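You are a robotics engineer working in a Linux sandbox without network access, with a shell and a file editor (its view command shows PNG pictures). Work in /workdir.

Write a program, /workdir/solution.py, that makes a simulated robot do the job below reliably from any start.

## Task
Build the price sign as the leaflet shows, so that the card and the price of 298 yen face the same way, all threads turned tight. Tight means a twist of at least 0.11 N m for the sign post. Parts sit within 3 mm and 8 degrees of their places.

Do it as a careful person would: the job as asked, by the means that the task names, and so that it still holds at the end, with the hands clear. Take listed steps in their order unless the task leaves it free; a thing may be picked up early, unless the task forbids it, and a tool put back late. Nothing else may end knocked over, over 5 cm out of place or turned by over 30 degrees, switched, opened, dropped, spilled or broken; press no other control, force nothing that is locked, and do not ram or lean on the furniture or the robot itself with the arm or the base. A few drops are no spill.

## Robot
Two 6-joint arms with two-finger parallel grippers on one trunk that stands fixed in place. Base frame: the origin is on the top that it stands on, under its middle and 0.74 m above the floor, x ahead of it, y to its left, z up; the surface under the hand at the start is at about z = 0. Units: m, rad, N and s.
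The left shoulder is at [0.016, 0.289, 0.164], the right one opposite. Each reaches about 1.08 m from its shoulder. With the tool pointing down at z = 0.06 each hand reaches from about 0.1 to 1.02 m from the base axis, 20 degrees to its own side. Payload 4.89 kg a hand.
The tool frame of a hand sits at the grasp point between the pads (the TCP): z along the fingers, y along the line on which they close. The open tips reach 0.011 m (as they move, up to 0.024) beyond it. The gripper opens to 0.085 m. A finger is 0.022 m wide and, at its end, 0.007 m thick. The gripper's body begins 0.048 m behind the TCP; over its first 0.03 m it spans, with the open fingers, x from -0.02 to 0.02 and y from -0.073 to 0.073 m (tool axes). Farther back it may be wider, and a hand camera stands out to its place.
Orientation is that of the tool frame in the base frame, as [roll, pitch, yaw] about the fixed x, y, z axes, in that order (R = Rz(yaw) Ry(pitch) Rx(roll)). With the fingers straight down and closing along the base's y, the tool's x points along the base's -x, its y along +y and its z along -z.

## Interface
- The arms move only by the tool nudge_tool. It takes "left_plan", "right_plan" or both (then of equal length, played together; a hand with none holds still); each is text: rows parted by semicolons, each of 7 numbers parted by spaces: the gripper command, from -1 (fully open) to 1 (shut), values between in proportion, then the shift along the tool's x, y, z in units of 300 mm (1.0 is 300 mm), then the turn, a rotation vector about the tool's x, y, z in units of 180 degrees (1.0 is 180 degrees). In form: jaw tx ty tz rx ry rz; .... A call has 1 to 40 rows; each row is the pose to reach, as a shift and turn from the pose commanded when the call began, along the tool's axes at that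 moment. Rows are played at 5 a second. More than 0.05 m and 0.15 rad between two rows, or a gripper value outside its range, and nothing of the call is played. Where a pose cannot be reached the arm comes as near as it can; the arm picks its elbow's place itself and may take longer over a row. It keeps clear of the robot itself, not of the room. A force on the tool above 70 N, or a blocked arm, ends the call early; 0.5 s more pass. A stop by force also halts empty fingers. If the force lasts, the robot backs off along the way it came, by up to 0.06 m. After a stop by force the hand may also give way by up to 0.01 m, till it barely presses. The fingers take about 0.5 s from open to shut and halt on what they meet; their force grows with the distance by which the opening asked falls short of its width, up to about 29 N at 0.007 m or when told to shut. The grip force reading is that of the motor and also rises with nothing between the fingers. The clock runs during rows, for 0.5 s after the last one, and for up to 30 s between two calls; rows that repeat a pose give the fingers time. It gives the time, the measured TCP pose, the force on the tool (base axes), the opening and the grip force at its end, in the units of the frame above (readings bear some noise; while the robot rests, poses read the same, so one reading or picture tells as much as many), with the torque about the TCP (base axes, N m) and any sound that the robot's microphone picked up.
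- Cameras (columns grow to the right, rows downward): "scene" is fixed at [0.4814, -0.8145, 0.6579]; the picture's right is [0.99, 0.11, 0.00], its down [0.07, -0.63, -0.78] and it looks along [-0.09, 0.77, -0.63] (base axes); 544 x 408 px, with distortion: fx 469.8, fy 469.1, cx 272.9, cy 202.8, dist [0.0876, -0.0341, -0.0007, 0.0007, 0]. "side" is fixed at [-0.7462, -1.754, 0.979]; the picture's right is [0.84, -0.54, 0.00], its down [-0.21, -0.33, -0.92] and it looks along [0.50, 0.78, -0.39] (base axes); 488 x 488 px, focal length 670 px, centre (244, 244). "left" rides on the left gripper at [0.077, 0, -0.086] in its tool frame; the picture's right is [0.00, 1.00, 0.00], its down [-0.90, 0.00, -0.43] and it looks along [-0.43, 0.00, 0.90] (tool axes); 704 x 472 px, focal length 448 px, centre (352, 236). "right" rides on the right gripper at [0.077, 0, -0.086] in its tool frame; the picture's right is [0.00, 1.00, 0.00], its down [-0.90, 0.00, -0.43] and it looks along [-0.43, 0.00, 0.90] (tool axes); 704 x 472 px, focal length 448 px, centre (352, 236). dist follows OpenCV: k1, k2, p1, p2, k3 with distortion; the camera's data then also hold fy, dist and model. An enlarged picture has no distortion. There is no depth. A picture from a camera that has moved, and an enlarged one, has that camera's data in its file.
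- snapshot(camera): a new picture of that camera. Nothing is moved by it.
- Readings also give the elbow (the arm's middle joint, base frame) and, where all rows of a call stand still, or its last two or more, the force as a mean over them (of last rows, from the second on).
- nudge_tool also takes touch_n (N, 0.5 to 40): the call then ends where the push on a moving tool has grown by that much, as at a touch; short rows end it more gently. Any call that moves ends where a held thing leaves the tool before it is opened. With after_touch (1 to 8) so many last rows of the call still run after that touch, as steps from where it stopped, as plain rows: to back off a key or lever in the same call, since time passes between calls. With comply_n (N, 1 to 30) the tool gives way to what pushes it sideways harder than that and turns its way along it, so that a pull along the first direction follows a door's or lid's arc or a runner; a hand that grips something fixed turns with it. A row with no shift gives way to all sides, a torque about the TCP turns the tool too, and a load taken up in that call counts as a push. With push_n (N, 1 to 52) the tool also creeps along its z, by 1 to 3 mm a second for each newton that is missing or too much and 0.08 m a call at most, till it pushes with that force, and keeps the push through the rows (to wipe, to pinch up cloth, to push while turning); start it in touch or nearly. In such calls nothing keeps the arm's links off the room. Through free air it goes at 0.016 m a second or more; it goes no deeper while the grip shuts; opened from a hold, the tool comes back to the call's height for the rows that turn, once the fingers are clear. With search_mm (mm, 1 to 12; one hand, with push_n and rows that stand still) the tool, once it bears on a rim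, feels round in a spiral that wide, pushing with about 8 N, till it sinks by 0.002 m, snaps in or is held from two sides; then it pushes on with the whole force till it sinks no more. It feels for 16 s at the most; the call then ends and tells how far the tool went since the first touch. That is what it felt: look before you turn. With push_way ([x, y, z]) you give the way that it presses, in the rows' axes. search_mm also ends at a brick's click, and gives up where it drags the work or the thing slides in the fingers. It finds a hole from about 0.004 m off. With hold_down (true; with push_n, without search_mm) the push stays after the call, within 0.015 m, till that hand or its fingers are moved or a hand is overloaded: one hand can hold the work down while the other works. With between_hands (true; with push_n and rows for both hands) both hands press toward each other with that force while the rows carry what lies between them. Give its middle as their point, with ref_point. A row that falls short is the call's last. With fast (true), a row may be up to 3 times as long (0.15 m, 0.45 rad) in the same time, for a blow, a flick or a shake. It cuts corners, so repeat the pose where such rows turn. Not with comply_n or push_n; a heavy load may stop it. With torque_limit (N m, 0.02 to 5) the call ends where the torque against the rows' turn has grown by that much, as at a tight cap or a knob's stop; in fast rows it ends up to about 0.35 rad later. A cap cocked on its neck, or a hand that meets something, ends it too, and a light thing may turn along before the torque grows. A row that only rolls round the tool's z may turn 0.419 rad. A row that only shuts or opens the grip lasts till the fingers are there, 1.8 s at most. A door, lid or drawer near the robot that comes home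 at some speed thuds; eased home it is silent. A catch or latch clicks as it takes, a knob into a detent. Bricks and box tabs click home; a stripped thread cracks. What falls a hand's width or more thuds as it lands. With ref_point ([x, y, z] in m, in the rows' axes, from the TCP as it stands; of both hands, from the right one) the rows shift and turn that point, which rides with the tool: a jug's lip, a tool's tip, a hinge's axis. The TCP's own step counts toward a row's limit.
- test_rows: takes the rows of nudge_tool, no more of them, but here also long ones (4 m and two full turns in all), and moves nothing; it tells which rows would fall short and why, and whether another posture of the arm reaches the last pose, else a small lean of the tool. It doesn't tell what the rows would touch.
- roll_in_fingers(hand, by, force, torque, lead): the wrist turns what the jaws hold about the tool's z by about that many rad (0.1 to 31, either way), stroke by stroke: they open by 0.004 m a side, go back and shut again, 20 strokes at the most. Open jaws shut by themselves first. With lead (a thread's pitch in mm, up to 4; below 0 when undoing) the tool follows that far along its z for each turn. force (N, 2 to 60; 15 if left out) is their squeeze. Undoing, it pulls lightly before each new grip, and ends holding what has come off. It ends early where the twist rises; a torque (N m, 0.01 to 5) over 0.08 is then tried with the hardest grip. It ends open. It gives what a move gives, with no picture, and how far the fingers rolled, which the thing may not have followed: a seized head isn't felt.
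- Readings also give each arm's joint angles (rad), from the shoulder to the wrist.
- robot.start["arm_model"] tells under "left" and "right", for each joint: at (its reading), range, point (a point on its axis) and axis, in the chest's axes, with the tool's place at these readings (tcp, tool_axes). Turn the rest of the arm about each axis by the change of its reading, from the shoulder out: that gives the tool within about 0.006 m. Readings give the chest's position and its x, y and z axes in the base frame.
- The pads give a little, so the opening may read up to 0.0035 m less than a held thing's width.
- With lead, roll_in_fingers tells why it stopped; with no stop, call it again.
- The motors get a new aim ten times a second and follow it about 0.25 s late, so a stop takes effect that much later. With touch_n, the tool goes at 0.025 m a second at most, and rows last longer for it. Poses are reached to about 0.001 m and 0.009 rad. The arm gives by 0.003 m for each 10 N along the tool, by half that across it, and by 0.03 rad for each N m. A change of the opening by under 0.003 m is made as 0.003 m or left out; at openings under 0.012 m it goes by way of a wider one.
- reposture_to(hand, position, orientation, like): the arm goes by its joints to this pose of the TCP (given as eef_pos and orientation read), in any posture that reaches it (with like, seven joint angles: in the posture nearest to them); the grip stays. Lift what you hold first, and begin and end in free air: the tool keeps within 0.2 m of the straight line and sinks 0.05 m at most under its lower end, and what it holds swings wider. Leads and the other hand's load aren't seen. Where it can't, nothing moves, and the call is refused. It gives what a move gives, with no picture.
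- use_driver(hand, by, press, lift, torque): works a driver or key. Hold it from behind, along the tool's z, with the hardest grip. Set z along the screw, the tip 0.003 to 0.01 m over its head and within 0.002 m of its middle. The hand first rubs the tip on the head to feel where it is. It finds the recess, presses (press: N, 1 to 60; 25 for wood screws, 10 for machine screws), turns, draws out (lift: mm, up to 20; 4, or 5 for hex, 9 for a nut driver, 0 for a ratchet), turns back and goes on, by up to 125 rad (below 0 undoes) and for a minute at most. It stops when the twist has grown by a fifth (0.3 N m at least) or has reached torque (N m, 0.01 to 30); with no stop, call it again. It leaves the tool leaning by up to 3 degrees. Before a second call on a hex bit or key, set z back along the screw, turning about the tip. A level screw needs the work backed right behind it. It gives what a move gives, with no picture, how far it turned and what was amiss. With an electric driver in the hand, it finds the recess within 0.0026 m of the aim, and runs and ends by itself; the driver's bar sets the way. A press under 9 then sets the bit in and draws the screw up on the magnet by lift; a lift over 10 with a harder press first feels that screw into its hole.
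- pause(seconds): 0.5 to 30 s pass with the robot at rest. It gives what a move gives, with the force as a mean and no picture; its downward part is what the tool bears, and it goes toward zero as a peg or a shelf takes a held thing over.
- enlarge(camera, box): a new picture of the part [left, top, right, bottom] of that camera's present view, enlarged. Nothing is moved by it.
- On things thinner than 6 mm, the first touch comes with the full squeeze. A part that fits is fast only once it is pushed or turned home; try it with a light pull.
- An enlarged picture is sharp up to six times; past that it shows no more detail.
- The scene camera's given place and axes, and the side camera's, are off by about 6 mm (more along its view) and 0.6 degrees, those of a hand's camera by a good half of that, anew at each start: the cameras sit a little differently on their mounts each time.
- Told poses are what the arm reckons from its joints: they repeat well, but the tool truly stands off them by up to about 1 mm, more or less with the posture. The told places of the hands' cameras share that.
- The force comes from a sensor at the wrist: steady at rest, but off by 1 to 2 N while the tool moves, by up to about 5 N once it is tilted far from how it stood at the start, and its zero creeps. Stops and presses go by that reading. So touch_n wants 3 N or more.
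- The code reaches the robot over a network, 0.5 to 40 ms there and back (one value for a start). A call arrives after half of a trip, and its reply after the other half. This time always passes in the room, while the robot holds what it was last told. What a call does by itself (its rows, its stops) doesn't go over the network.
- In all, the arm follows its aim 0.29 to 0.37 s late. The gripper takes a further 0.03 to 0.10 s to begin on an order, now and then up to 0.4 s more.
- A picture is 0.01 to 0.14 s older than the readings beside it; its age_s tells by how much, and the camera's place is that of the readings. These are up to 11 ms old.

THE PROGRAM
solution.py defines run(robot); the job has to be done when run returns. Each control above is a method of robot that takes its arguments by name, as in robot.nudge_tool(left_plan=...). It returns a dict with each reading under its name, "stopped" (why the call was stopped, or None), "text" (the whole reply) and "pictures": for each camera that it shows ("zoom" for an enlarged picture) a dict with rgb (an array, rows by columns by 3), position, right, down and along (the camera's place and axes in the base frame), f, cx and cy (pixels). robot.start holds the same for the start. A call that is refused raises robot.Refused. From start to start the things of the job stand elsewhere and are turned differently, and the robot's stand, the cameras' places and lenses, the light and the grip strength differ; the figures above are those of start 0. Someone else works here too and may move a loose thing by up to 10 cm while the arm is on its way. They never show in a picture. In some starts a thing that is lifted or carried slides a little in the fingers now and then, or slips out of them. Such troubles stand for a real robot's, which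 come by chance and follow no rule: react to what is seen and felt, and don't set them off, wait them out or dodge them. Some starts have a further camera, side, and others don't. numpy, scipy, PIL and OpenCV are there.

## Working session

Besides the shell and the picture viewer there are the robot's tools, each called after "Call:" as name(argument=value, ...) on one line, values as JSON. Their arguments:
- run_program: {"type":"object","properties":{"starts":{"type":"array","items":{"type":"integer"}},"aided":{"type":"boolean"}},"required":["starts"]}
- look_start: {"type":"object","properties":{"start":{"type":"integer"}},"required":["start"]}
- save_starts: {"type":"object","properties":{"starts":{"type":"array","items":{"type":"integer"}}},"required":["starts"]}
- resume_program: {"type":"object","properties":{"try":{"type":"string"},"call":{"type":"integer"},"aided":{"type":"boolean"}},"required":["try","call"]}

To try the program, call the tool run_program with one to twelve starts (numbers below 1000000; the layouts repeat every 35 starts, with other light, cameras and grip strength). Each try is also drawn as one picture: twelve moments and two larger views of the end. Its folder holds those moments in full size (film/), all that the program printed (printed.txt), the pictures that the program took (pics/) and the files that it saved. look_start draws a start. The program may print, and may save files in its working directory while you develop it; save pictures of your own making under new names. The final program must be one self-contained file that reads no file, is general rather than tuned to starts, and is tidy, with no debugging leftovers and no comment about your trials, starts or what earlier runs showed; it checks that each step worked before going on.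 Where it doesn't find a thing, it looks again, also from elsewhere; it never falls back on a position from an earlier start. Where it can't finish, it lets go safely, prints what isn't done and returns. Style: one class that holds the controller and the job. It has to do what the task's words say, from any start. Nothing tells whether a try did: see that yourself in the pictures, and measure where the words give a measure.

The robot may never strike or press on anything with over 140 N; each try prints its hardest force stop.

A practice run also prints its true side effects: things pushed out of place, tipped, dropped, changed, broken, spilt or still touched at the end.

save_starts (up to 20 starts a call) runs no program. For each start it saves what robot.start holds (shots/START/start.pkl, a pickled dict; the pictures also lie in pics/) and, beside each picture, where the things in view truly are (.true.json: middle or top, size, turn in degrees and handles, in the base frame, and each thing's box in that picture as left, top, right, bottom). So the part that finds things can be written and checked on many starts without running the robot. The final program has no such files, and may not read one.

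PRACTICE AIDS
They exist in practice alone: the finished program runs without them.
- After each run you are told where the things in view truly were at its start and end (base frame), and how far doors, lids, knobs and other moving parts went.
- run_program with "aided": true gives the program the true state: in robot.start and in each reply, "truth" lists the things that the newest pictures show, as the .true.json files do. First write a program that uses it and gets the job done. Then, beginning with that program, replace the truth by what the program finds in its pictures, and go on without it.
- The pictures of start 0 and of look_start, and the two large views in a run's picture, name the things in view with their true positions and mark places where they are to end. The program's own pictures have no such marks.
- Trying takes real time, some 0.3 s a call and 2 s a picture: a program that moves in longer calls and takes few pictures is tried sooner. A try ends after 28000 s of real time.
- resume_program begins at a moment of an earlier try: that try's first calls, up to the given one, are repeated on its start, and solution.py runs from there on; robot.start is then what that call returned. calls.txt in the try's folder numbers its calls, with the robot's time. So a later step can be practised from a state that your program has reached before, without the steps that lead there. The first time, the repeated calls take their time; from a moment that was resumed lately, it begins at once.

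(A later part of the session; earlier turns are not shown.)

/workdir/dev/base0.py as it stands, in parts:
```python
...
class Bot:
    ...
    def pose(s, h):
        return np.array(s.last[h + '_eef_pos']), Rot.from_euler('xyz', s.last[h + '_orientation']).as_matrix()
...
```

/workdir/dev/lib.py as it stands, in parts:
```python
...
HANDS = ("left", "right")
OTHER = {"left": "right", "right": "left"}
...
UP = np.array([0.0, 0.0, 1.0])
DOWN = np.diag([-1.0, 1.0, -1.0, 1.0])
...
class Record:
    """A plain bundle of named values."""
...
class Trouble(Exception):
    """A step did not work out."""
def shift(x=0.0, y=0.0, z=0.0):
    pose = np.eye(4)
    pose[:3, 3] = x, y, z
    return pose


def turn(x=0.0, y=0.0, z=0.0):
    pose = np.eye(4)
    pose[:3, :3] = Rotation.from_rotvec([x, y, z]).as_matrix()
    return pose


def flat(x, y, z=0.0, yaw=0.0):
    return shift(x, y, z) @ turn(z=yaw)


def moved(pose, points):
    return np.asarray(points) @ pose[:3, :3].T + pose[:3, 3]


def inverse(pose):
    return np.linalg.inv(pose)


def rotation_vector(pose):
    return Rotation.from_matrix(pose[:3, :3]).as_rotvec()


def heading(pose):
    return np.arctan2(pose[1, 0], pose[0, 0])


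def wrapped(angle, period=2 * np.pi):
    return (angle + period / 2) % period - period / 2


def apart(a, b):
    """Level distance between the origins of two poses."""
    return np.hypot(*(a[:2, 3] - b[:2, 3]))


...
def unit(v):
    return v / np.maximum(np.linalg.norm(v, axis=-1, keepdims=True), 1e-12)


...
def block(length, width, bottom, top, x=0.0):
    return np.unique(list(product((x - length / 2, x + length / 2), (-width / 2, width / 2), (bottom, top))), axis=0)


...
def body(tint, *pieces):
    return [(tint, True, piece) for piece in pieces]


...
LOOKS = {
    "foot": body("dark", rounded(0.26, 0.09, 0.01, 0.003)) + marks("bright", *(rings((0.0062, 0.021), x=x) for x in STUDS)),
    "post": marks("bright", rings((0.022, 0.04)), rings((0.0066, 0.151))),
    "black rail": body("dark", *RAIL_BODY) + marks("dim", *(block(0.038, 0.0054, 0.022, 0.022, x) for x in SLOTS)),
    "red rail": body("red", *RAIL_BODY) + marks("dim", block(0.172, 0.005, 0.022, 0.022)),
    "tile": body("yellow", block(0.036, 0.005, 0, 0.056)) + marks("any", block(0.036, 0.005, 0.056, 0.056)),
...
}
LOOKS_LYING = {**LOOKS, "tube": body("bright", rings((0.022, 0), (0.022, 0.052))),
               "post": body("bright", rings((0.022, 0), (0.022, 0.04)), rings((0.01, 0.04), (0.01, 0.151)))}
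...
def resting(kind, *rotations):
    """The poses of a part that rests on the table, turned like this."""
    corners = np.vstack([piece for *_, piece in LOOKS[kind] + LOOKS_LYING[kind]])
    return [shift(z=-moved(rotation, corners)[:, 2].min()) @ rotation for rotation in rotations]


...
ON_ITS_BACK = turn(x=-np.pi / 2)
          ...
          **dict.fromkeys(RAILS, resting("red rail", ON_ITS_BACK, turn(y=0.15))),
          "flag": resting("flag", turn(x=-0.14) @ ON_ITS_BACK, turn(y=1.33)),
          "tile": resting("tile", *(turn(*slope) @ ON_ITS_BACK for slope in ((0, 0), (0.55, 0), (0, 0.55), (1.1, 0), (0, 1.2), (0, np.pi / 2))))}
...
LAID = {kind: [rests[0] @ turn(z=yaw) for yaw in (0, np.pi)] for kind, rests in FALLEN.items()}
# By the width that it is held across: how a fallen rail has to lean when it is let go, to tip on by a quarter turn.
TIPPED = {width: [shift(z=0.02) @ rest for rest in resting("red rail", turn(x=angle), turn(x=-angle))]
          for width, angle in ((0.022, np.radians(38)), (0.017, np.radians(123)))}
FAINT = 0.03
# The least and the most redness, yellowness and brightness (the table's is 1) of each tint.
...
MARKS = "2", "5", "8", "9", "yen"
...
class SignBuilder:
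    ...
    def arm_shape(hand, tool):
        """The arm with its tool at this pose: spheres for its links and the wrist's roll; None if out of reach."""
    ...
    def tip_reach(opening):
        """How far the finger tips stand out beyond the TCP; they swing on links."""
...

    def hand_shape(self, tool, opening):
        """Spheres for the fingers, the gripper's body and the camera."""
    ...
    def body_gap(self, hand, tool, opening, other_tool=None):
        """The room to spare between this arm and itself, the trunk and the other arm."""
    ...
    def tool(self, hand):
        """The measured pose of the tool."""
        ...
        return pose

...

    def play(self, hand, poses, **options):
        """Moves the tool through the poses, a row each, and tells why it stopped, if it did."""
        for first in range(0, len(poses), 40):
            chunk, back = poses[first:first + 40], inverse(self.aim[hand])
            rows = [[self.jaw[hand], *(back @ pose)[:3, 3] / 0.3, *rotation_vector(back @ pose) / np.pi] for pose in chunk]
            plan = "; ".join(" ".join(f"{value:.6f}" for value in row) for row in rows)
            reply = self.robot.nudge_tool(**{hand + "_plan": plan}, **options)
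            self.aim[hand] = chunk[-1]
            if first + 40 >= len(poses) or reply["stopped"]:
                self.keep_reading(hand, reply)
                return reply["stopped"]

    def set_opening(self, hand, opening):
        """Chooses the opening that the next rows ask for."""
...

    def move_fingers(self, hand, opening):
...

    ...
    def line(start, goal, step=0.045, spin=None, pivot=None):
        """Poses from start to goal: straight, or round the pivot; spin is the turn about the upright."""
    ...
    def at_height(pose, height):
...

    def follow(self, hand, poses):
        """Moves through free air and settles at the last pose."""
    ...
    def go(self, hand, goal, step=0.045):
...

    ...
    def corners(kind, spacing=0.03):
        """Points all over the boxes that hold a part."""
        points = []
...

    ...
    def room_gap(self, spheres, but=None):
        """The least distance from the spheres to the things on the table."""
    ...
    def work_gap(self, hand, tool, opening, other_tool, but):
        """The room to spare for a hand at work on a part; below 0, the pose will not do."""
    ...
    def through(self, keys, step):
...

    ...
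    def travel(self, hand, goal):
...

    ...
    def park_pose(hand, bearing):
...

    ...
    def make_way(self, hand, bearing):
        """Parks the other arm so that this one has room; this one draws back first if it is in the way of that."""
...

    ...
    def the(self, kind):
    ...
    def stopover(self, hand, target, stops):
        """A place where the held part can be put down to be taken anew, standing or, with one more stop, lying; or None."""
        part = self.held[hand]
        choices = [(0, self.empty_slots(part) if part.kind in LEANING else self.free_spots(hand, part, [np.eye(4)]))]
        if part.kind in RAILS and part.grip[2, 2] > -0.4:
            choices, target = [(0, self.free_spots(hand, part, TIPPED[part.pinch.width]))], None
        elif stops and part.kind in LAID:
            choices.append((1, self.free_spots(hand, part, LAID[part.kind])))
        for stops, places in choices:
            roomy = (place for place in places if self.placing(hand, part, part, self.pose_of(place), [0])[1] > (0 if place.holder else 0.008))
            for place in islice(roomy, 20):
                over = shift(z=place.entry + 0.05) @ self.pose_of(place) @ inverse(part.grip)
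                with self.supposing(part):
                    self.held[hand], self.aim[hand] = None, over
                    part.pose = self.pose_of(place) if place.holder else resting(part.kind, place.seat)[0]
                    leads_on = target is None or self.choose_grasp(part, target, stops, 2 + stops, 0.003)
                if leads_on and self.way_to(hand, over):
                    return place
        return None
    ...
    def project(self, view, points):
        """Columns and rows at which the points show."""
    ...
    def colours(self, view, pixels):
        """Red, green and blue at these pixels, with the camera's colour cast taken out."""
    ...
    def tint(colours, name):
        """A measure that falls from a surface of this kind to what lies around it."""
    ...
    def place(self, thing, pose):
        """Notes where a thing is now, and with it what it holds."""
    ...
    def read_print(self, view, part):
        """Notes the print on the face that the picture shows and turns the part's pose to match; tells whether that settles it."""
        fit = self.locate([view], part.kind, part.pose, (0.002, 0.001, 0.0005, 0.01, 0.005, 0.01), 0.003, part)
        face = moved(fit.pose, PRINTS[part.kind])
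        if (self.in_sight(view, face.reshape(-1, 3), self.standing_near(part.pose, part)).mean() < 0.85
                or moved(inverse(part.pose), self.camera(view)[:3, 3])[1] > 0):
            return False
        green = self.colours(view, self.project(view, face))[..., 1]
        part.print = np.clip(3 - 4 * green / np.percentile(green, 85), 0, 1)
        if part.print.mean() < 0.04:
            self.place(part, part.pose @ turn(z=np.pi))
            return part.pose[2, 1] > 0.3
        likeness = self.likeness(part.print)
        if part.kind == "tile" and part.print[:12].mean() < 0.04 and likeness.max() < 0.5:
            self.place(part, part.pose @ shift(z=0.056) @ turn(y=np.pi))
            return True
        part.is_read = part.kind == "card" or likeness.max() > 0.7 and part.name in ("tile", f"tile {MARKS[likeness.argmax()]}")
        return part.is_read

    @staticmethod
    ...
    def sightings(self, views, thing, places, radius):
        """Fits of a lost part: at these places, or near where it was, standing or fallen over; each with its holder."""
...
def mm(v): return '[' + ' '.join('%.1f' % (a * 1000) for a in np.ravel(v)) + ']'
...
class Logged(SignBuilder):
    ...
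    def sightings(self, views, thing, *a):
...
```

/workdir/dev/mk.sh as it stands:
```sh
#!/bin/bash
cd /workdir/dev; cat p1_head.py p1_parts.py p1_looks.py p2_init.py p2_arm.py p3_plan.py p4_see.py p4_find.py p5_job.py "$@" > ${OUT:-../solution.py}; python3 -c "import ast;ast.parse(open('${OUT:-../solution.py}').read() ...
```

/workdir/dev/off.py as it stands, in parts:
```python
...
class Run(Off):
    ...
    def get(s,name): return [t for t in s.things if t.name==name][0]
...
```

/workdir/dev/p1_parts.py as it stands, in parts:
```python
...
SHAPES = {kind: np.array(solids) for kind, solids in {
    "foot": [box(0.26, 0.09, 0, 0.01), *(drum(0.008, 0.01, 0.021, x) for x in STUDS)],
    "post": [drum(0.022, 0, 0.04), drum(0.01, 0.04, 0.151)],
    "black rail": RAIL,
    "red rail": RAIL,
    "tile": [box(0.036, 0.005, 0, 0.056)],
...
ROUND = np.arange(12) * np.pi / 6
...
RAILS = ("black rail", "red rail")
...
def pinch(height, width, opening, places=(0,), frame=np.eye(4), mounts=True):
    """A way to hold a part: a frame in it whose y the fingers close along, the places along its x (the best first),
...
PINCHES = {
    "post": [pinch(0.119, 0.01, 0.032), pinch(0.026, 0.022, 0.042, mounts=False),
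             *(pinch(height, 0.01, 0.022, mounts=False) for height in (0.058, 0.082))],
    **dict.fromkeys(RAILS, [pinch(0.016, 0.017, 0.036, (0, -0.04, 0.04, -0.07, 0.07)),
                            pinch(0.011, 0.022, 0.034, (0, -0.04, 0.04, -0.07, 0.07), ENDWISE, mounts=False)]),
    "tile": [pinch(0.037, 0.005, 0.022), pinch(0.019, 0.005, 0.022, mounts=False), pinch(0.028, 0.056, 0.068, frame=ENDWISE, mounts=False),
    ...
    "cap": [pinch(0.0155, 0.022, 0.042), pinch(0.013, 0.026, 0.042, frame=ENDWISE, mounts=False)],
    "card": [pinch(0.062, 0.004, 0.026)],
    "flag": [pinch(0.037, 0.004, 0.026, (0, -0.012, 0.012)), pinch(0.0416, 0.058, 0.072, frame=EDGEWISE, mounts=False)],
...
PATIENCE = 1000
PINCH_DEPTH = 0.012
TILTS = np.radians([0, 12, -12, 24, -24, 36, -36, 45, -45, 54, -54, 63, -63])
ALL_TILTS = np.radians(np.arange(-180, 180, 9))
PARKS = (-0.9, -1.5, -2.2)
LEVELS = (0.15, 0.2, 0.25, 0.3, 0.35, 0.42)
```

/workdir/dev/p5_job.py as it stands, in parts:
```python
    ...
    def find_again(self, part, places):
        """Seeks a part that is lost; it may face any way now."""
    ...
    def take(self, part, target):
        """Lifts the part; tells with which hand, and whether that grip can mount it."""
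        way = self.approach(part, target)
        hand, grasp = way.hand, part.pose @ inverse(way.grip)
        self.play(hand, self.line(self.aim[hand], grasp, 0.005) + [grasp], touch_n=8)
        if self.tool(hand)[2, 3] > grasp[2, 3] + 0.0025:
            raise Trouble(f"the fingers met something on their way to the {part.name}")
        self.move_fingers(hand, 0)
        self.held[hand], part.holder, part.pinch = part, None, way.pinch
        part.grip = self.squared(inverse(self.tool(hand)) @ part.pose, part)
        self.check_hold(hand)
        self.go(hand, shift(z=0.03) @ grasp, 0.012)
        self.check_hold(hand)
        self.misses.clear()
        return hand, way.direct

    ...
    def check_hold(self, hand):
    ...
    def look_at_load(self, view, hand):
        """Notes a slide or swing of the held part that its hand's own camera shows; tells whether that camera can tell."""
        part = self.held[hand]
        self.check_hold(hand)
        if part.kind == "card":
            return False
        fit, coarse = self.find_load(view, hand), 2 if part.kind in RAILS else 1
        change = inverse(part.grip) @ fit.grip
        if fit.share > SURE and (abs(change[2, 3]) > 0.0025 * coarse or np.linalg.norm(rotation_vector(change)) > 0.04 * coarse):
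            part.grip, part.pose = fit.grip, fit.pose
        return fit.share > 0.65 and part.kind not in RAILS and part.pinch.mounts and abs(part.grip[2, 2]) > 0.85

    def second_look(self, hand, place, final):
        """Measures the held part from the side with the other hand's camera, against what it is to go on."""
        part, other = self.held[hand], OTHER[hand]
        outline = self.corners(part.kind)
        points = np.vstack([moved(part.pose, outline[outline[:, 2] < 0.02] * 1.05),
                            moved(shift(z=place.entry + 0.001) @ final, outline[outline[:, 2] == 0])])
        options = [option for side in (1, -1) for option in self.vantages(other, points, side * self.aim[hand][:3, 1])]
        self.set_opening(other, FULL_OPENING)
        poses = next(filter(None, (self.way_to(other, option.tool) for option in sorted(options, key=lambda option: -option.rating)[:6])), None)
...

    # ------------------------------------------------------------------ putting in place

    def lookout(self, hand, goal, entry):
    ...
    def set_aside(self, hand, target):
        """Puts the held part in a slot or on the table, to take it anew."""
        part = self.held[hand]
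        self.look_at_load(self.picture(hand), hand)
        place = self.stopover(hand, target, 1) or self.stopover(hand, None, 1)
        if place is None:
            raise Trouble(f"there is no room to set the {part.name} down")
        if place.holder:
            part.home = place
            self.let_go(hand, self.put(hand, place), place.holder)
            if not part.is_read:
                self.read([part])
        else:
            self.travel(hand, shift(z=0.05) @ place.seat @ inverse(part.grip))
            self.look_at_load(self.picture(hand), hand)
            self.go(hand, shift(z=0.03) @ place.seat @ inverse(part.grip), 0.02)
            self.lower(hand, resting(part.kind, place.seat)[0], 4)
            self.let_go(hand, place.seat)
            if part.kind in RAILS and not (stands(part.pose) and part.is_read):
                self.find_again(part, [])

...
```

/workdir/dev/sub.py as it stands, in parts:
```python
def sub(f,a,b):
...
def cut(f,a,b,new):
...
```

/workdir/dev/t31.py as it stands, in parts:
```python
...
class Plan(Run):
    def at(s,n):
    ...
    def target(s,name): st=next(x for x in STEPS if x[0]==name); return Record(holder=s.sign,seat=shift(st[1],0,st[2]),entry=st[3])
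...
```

View /workdir/dev/m1.png

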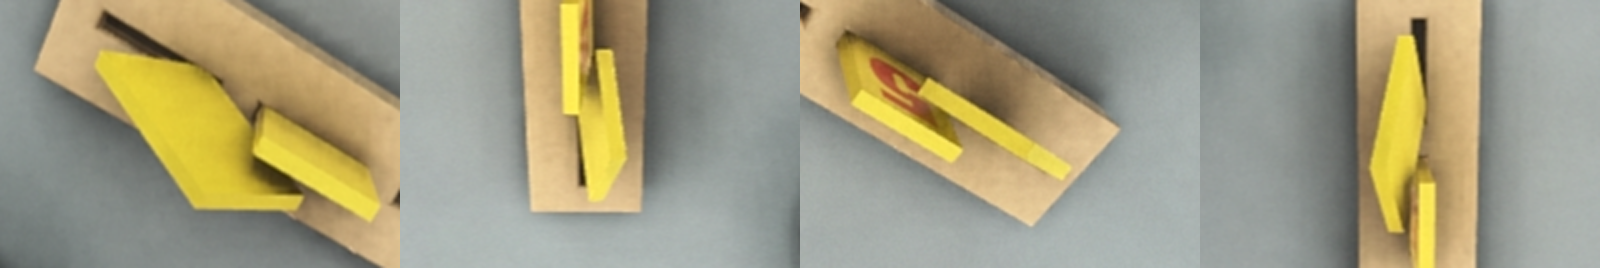

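```bash
cd /workdir/dev; cp p*.py bak/; python - <<'E'
from sub import *
sub('p2_arm.py','''    def play(self, hand, poses, **options):
        """Moves the tool through the poses, a row each, and tells why it stopped, if it did."""
        for first in range(0, len(poses), 40):
            chunk, back = poses[first:first + 40], inverse(self.aim[hand])
            rows = [[self.jaw[hand], *(back @ pose)[:3, 3] / 0.3, *rotation_vector(back @ pose) / np.pi] for pose in chunk]
            plan = "; ".join(" ".join(f"{value:.6f}" for value in row) for row in rows)
            reply = self.robot.nudge_tool(**{hand + "_plan": plan}, **options)
''','''    def plan(self, hand, poses):
        """The poses as rows for the controller, under the name that it takes them by."""
        back = inverse(self.aim[hand])
        rows = [[self.jaw[hand], *(back @ pose)[:3, 3] / 0.3, *rotation_vector(back @ pose) / np.pi] for pose in poses]
        return {hand + "_plan": "; ".join(" ".join(f"{value:.6f}" for value in row) for row in rows)}

    def play(self, hand, poses, **options):
        """Moves the tool through the poses, a row each, and tells why it stopped, if it did."""
        for first in range(0, len(poses), 40):
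            chunk = poses[first:first + 40]
            reply = self.robot.nudge_tool(**self.plan(hand, chunk), **options)
''')
sub('p1_parts.py','''    "card": [pinch(0.062, 0.004, 0.026)],''','''    "card": [pinch(0.062, 0.004, 0.026), pinch(0.024, 0.004, 0.026, mounts=False)],''')
sub('p1_parts.py','''PINCH_DEPTH = 0.012
''','''PINCH_DEPTH = 0.012
# The slope of a finger that goes under the lying card, and how far it goes.
SCOOP_SLOPE, SCOOP_DEPTH = np.radians(35), 0.02
''')
sub('p1_looks.py','''LOOKS_LYING = {**LOOKS, "tube"''','''LOOKS_LYING = {**LOOKS, "card": body("shiny", block(0.17, 0.004, 0, 0.09)), "tube"''')
sub('p1_looks.py','''          "flag": resting("flag", turn(x=-0.14)''','''          "card": resting("card", *(turn(*slope) @ ON_ITS_BACK for slope in ((0, 0), (0.24, 0), (0, 0.13), (0.65, 0), (1.15, 0)))),
          "flag": resting("flag", turn(x=-0.14)''')
cut('p1_looks.py','# By the width that it is held','FAINT = 0.03','''# By the width that it is held across: how a fallen rail, or the card that is upside down, has to lean when it is let go,
# to tip on by a quarter turn.
TIPPED = {width: [shift(z=0.02) @ rest for rest in resting(kind, *(turn(x=angle) for angle in np.radians(angles)))]
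          for kind, width, angles in (("red rail", 0.022, (38, -38)), ("red rail", 0.017, (123, -123)), ("card", 0.004, (-122,)))}
''')
sub('p3_plan.py','''        if part.kind in RAILS and part.grip[2, 2] > -0.4:''','''        if part.kind in (*RAILS, "card") and part.grip[2, 2] > -0.4:''')
sub('p4_find.py','''        green = self.colours(view, self.project(view, face))[..., 1]
        part.print = np.clip(3 - 4 * green / np.percentile(green, 85), 0, 1)
''','''        colours = self.colours(view, self.project(view, face))
        part.print = np.clip(3 - 4 * colours[..., 1] / np.percentile(colours[..., 1], 85), 0, 1)
''')
sub('p4_find.py','''        likeness = self.likeness(part.print)
        if part.kind == "tile" and part.print[:12].mean() < 0.04 and likeness.max() < 0.5:
            self.place(part, part.pose @ shift(z=0.056) @ turn(y=np.pi))
            return True
        part.is_read = part.kind == "card" or likeness.max() > 0.7 and part.name in ("tile", f"tile {MARKS[likeness.argmax()]}")
        return part.is_read
''','''        if part.kind == "card":
            # The golden croquettes are pictured left of the text.
            yellow, part.is_read = self.tint(colours, "yellow"), True
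            is_upright = yellow[:, :9].mean() > yellow[:, -9:].mean()
        else:
            likeness = self.likeness(part.print)
            part.is_read = likeness.max() > 0.7 and part.name in ("tile", f"tile {MARKS[likeness.argmax()]}")
            is_upright = part.print[:12].mean() > 0.04 or likeness.max() > 0.5
        if not is_upright:
            self.place(part, self.upended(part))
        return part.is_read or not is_upright

    def upended(self, part):
        """The pose of a flat part with its top and bottom edges changed over."""
        return part.pose @ shift(z=self.corners(part.kind)[:, 2].max()) @ turn(y=np.pi)
''')
sub('p5_job.py','''        """Lifts the part; tells with which hand, and whether that grip can mount it."""
''','''        """Lifts the part; tells with which hand, and whether that grip can mount it."""
        if part.kind == "card" and abs(part.pose[2, 1]) > 0.6:
            return self.scoop(part), False
''')
sub('p5_job.py','''            if part.kind in RAILS and not (stands''','''            if part.kind in (*RAILS, "card") and not (stands''')
sub('p5_job.py','''    # ------------------------------------------------------------------ putting in place
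''','''    # ------------------------------------------------------------------ picking up the card when it lies flat

    def scoop_way(self, card, pose):
        """How a finger gets under the top edge of the card at this pose and lifts it till the card lies on its pad; or None."""
        side, opening, ways = np.sign(pose[2, 1]), card.pinch.opening, []
        raised = pose @ turn(x=-side * max(SCOOP_SLOPE - np.arcsin(pose[2, 2]), 0))
        lift = shift(*moved(raised, [0, 0, 0.09]) - moved(pose, [0, 0, 0.09]) + 0.002 * UP)
        for hand, yaw, bearing in product(HANDS, (0, np.pi), PARKS[:2]):
            held = shift(z=0.09 - SCOOP_DEPTH) @ turn(z=yaw) @ DOWN @ shift(z=-self.tip_reach(opening))
            end = raised @ shift(y=side * (opening / 2 - 0.002)) @ held
            start = inverse(lift) @ end
            gap = min(self.work_gap(hand, tool, opening, self.park_pose(OTHER[hand], bearing), card) for tool in (start @ shift(z=-0.06), start, end))
            if gap > -0.004 and self.hand_shape(start, opening)[:, 2].min() > 0.005:
                ways.append(Record(hand=hand, park=bearing, start=start, end=end, grip=inverse(held),
                                   rating=min(gap, 0.003) + 0.0005 * (bearing - abs(self.arm_shape(hand, start).roll))))
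        return max(ways, key=lambda way: way.rating, default=None)

    def scoop(self, card):
        """Takes the lying card by its top edge, or by either long edge if its print is hidden; tells with which hand."""
        card.pinch = PINCHES["card"][0]
        for _ in range(3):
            if way := next(filter(None, (self.scoop_way(card, pose) for pose in self.readings(card))), None):
                break
            self.lay_on_rack(card)
            self.find_again(card, [])
        else:
            raise Trouble("no finger gets under the card")
        hand = way.hand
        self.make_way(hand, way.park)
        self.set_opening(hand, card.pinch.opening)
        self.travel(hand, way.start @ shift(z=-0.06))
        self.go(hand, way.start @ shift(z=-0.03), 0.01)
        if self.play(hand, self.line(self.aim[hand], way.start, 0.005) + [way.start], touch_n=8):
            raise Trouble("the fingers met something on their way under the card")
        self.go(hand, way.end, 0.005)
        self.move_fingers(hand, 0)
        self.held[hand], card.holder, card.grip = card, None, way.grip
        self.go(hand, shift(z=0.04) @ way.end, 0.012)
        self.check_hold(hand)
        return hand

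    def readings(self, card):
        """The poses that the card may have, for all that is known of its print."""
        return [card.pose] if card.is_read else [card.pose, self.upended(card)]

    def carry_plan(self, card):
        """Poses for the lying card's middle that bring it onto a rack with its top edge jutting out, and both tools in that frame."""
        face_up = card.pose[2, 1] < 0
        middle = shift(z=0.045) @ turn(z=np.pi * (not face_up)) @ inverse(ON_ITS_BACK)
        goals = [rack.pose @ flat(0, 0, 0.022, yaw) @ shift(along, SHAPES[rack.kind][0, 3 + (quarter + 1) % 2] - 0.012) @ turn(z=skew)
                 for rack in (self.the("card rack"), self.the("tile rack")) for quarter, yaw in enumerate(ROUND[::3])
                 for along in ((0,) if quarter % 2 else (0, -0.05, 0.05)) for skew in (0, 0.3, -0.3)]
        pairs = [(pose @ middle, goal) for pose in self.readings(card) for goal in goals]
        pairs.sort(key=lambda pair: apart(*pair) + 0.1 * abs(wrapped(heading(pair[0]) - heading(pair[1]))))
        outline = moved(inverse(middle), self.corners("card"))

        def has_room(pose, tools):
            return all(self.body_gap(hand, pose @ tools[hand], 0, pose @ tools[OTHER[hand]]) > -0.035 and self.room_gap(
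                np.vstack([self.hand_shape(pose @ tools[hand], 0), self.arm_shape(hand, pose @ tools[hand]).far]), card) > -0.003 for hand in HANDS)

        def is_clear(pose, gap):
            return self.room_gap(np.pad(moved(pose, outline), ((0, 0), (0, 1))), card) > gap
        for start, goal in pairs:
            if not is_clear(shift(z=0.004) @ goal, 0.003) or not self.scoop_way(card, goal @ inverse(middle)):
                continue
            for end, *yaws in product((1, -1), (1, -1), (1, -1)):
                tools = {hand: flat(x * 0.0916, 0, self.tip_reach(0) - 0.002, yaw * np.pi / 2) @ DOWN for hand, x, yaw in zip(HANDS, (end, -end), yaws)}
                if has_room(start, tools) and has_room(goal, tools):
                    for height in (0.06, 0.1, 0.2):
                        up, over = self.at_height(start, height), self.at_height(goal, height)
                        across = self.line(up, over, 0.03)
                        if all(has_room(pose, tools) and is_clear(pose, 0.015) for pose in across):
                            return [start, *self.line(start, up, 0.03), *across, *self.line(over, goal, 0.03)], tools
        raise Trouble("the two hands find no way to lift the card")

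    def lay_on_rack(self, card):
        """Lifts the lying card between the finger tips of both hands and lays it on a rack."""
        (start, *poses), tools = self.carry_plan(card)
        beside = {hand: start @ shift(np.sign(tool[0, 3]) * 0.005) @ tool for hand, tool in tools.items()}
        self.make_way("right", PARKS[0])
        for hand in ("right", "left"):
            self.set_opening(hand, 0)
            self.travel(hand, beside[hand] @ shift(z=-0.03))
        for hand in HANDS:
            if self.play(hand, self.line(self.aim[hand], beside[hand] @ shift(z=0.002), 0.003) + [beside[hand] @ shift(z=0.002)], touch_n=3):
                self.play(hand, [self.aim[hand] @ shift(z=-0.001)] * 2)
        rows = {}
        for hand in HANDS:
            rows |= self.plan(hand, [pose @ inverse(start) @ self.aim[hand] for pose in [start] * 6 + poses + poses[-1:]])
        reply = self.robot.nudge_tool(**rows, push_n=8, between_hands=True)
        for hand in HANDS:
            self.reading = reply
            self.aim[hand] = self.tool(hand)
        for hand in HANDS:
            outward = shift(*0.008 * unit((self.aim[hand] - self.aim[OTHER[hand]])[:3, 3])) @ self.aim[hand]
            self.follow(hand, self.through([self.aim[hand], outward], 0.004))
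        for hand in HANDS:
            self.go(hand, shift(z=0.06) @ self.aim[hand])
        card.pose = poses[-1] @ inverse(start) @ card.pose

    # ------------------------------------------------------------------ putting in place
''')
E
OUT=lib.py ./mk.sh x_log.py; cat > t46.py <<'E'
from t31 import *
import re
for run in ('028_start108','028_start114','028_start124','028_start136','029_start157'):
    r=Plan(run); ns=[int(f.split('/v')[-1][:3]) for f in r.files if 'cardfell' in f] or [192,193,194]
    vs=[r.at(n) for n in ns[:3]]; r.held=dict.fromkeys(HANDS); p=r.get('card'); t=time.time(); T=r.target('card')
    tr=[x for v in vs for x in v.truth if x.name=='card']; p.pose=flat(*tr[-1].centre[:2]+0.05); p.holder=None
    fits=sorted(r.sightings(vs,p,[],0.15+0.04*len(vs)),key=lambda f:-f.rating*(f.count>25))
    print(run,len(vs),'%.0fs'%(time.time()-t),tr and round(tr[-1].tilt))
    for f in fits[:2]: print('    %.2f %.2f/%d'%(f.rating,f.share,f.count),'up %.2f'%f.pose[2,2],tr and mm(moved(f.pose,[0,0,.045])-tr[-1].centre))
    p.pose=fits[0].pose; p.is_read=False; p.pinch=PINCHES['card'][0]
    for v in vs:
        if r.read_print(v,p): print('    read',p.is_read,p.pose[2,1:3]); break
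    print('    scoop',[bool(r.scoop_way(p,q)) for q in r.readings(p)])
    t=time.time()
    try:
        poses,tools=r.carry_plan(p); print('    carry',len(poses),poses[0][:3,3],poses[-1][:3,3],'%.0f'%np.degrees(wrapped(heading(poses[-1])-heading(poses[0]))),[round(min(r.body_gap(h,q@tools[h],0,q@tools[OTHER[h]]) for q in poses),3) for h in HANDS],'%.0fs'%(time.time()-t))
    except Trouble as e: print('   ',e,'%.0fs'%(time.time()-t))
E
python t46.py
```

```text
028_start108 3 24s 104
    0.94 1.00/308 up -0.27 [0.3 -0.2 1.8]
    0.94 1.00/308 up -0.27 [0.2 -0.3 1.9]
    read True [-0.96 -0.27]
    scoop [False]
    carry 16 [0.44 0.23 0.01] [0.43 0.31 0.02] 17 [np.float64(0.0), np.float64(0.0)] 0s
028_start114 3 18s 103
    0.99 0.99/201 up 0.24 [-0.0 0.2 -1.4]
    0.93 0.99/187 up -0.24 [-0.1 0.1 -1.8]
    read True [-0.97 -0.24]
    scoop [False]
    carry 14 [0.59 0.2  0.01] [0.56 0.25 0.02] -4 [np.float64(0.0), np.float64(0.0)] 0s
028_start124 3 20s 90
    0.93 0.99/438 up -0.00 [-0.2 0.5 0.0]
    0.93 0.99/438 up -0.00 [-0.2 0.5 0.0]
    read False [ 1. -0.]
    scoop [False, False]
    carry 14 [0.42 0.32 0.01] [0.49 0.37 0.02] 17 [np.float64(0.0), np.float64(0.0)] 0s
028_start136 3 18s 105
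    0.94 1.00/230 up 0.26 [1.5 0.6 0.1]
    0.94 1.00/230 up -0.26 [1.6 0.6 0.0]
    read True [-0.97 -0.26]
    scoop [False]
    carry 14 [0.49 0.33 0.02] [0.46 0.34 0.02] 5 [np.float64(0.0), np.float64(0.0)] 0s
029_start157 3 18s 90
    0.91 0.97/268 up -0.00 [0.1 -0.0 -0.7]
    0.91 0.97/272 up 0.00 [0.1 -0.0 -0.7]
    read True [-1.  0.]
    scoop [False]
    carry 13 [0.48 0.32 0.02] [0.51 0.31 0.02] -3 [np.float64(0.0), np.float64(0.0)] 0s
```

```bash
cd /workdir/dev; ls; wc -l p*.py x_*.py; cat mk.sh; cat x_rails.py; cat x_drop.py
```

```text
a.txt
b.txt
ba.pkl
ba.py
bak
base0.py
chk_rows.py
d1.txt
d2.txt
dry.py
dry_0.txt
dry_12.txt
dry_24.txt
dryb_1.txt
dryb_17.txt
dryc_16.txt
dryc_29.txt
dryd_0.txt
dryd_29.txt
e1.py
e2.py
e3.py
e4.py
exp1.py
exp2.py
exp3.py
exp_base.py
fing.py
foot.pkl
foot2.pkl
kin.py
leaf.png
lg.sh
lg2.sh
lib.py
m1.png
m2.png
mk.sh
mont.py
o0.txt
o1.txt
off.py
p1_head.py
p1_looks.py
p1_parts.py
p2_arm.py
p2_init.py
p3_plan.py
p4_find.py
p4_see.py
p5_job.py
p6_run.py
r0.pk
r1.pk
scenes0.png
scenes1.png
scenes2.png
sub.py
t0.py
t1.py
t10.py
t11.py
t11s.py
t12.py
t13.py
t14.py
t14s.py
t15.py
t16.py
t17.py
t18.py
t19.py
t2.py
t20.py
t21.py
t22.py
t23.py
t24.py
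t25.py
t26.py
t27.py
t28.py
t29.py
t3.py
t30.py
t31.py
t32.py
t33.py
t34.py
t4.py
t40.py
t41.py
t42.py
t43.py
t44.py
t45.py
t46.py
t5.py
t6.py
t7.py
t8.py
t9.py
truth.py
x_carry.py
x_drop.py
x_exp.py
x_log.py
x_rail.py
x_rails.py
x_truth.py
   108 p1_head.py
   130 p1_looks.py
    73 p1_parts.py
   181 p2_arm.py
    13 p2_init.py
   295 p3_plan.py
   319 p4_find.py
   242 p4_see.py
   549 p5_job.py
     3 p6_run.py
    43 x_carry.py
    18 x_drop.py
    12 x_exp.py
   114 x_log.py
    11 x_rail.py
    20 x_rails.py
   101 x_truth.py
  2232 total
#!/bin/bash
cd /workdir/dev; cat p1_head.py p1_parts.py p1_looks.py p2_init.py p2_arm.py p3_plan.py p4_see.py p4_find.py p5_job.py "$@" > ${OUT:-../solution.py}; python3 -c "import ast;ast.parse(open('${OUT:-../solution.py}').read())"
class Finished(Exception): pass
class Rails(Logged):
    left = 0
    def put(self, hand, place):
        if place.holder is not self.sign: return super().put(hand, place)
        self.log('RECOVERED', self.err(self.held[hand].kind, self.held[hand].pose))
        if not self.left:
            self.set_aside(hand, None); raise Finished
        self.left -= 1; self.armed = True
        return super().put(hand, place)
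    def build(self):
        self.survey(); self.todo = []
        for step in STEPS:
            if step[0] in RAILS:
                self.left = 3
                try: self.mount(*step)
                except Finished: pass
                except self.mishaps as m: self.log('TROUBLE gave up', m); self.free_hands()
        for hand in HANDS: self.park(hand)
Logged = Rails
class Dropper(Logged):
    todo = (); armed = False
    def survey(self):
        super().survey(); seed = int(self.things[1].pose[0, 3] * 1e6); self.rng = np.random.default_rng(seed)
        self.todo = [str(self.rng.choice(x)) for x in (['post', 'post', 'black rail'], ['tile 2', 'tile 9'], ['tile 8', 'tile yen'], ['tube', 'red rail', 'tube'], ['cap', 'flag', 'flag'])]
    def take(self, part, target):
        out = super().take(part, target)
        if part.name in self.todo: self.todo.remove(part.name); self.armed = True
        return out
    def travel(self, hand, goal):
        if not (self.armed and self.held[hand]): return super().travel(hand, goal)
        self.armed = False; poses = self.way_to(hand, goal); k = int(self.rng.integers(2, min(14, len(poses) - 2))); part = self.held[hand]
        back = inverse(self.aim[hand]); self.set_opening(hand, part.pinch.width + 0.01)
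        rows = [[1.0 if i < k else self.jaw[hand], *(back @ p)[:3, 3] / 0.3, *rotation_vector(back @ p) / np.pi] for i, p in enumerate(poses[:k + 2])]
        reply = self.robot.nudge_tool(**{hand + '_plan': '; '.join(' '.join('%.6f' % v for v in r) for r in rows)})
        self.aim[hand] = poses[k + 1]; self.keep_reading(hand, reply); self.play(hand, [self.aim[hand]] * 2)
        raise Trouble('DROPPED row %d from %.2f' % (k, part.pose[2, 3]))
Logged = Dropper
```

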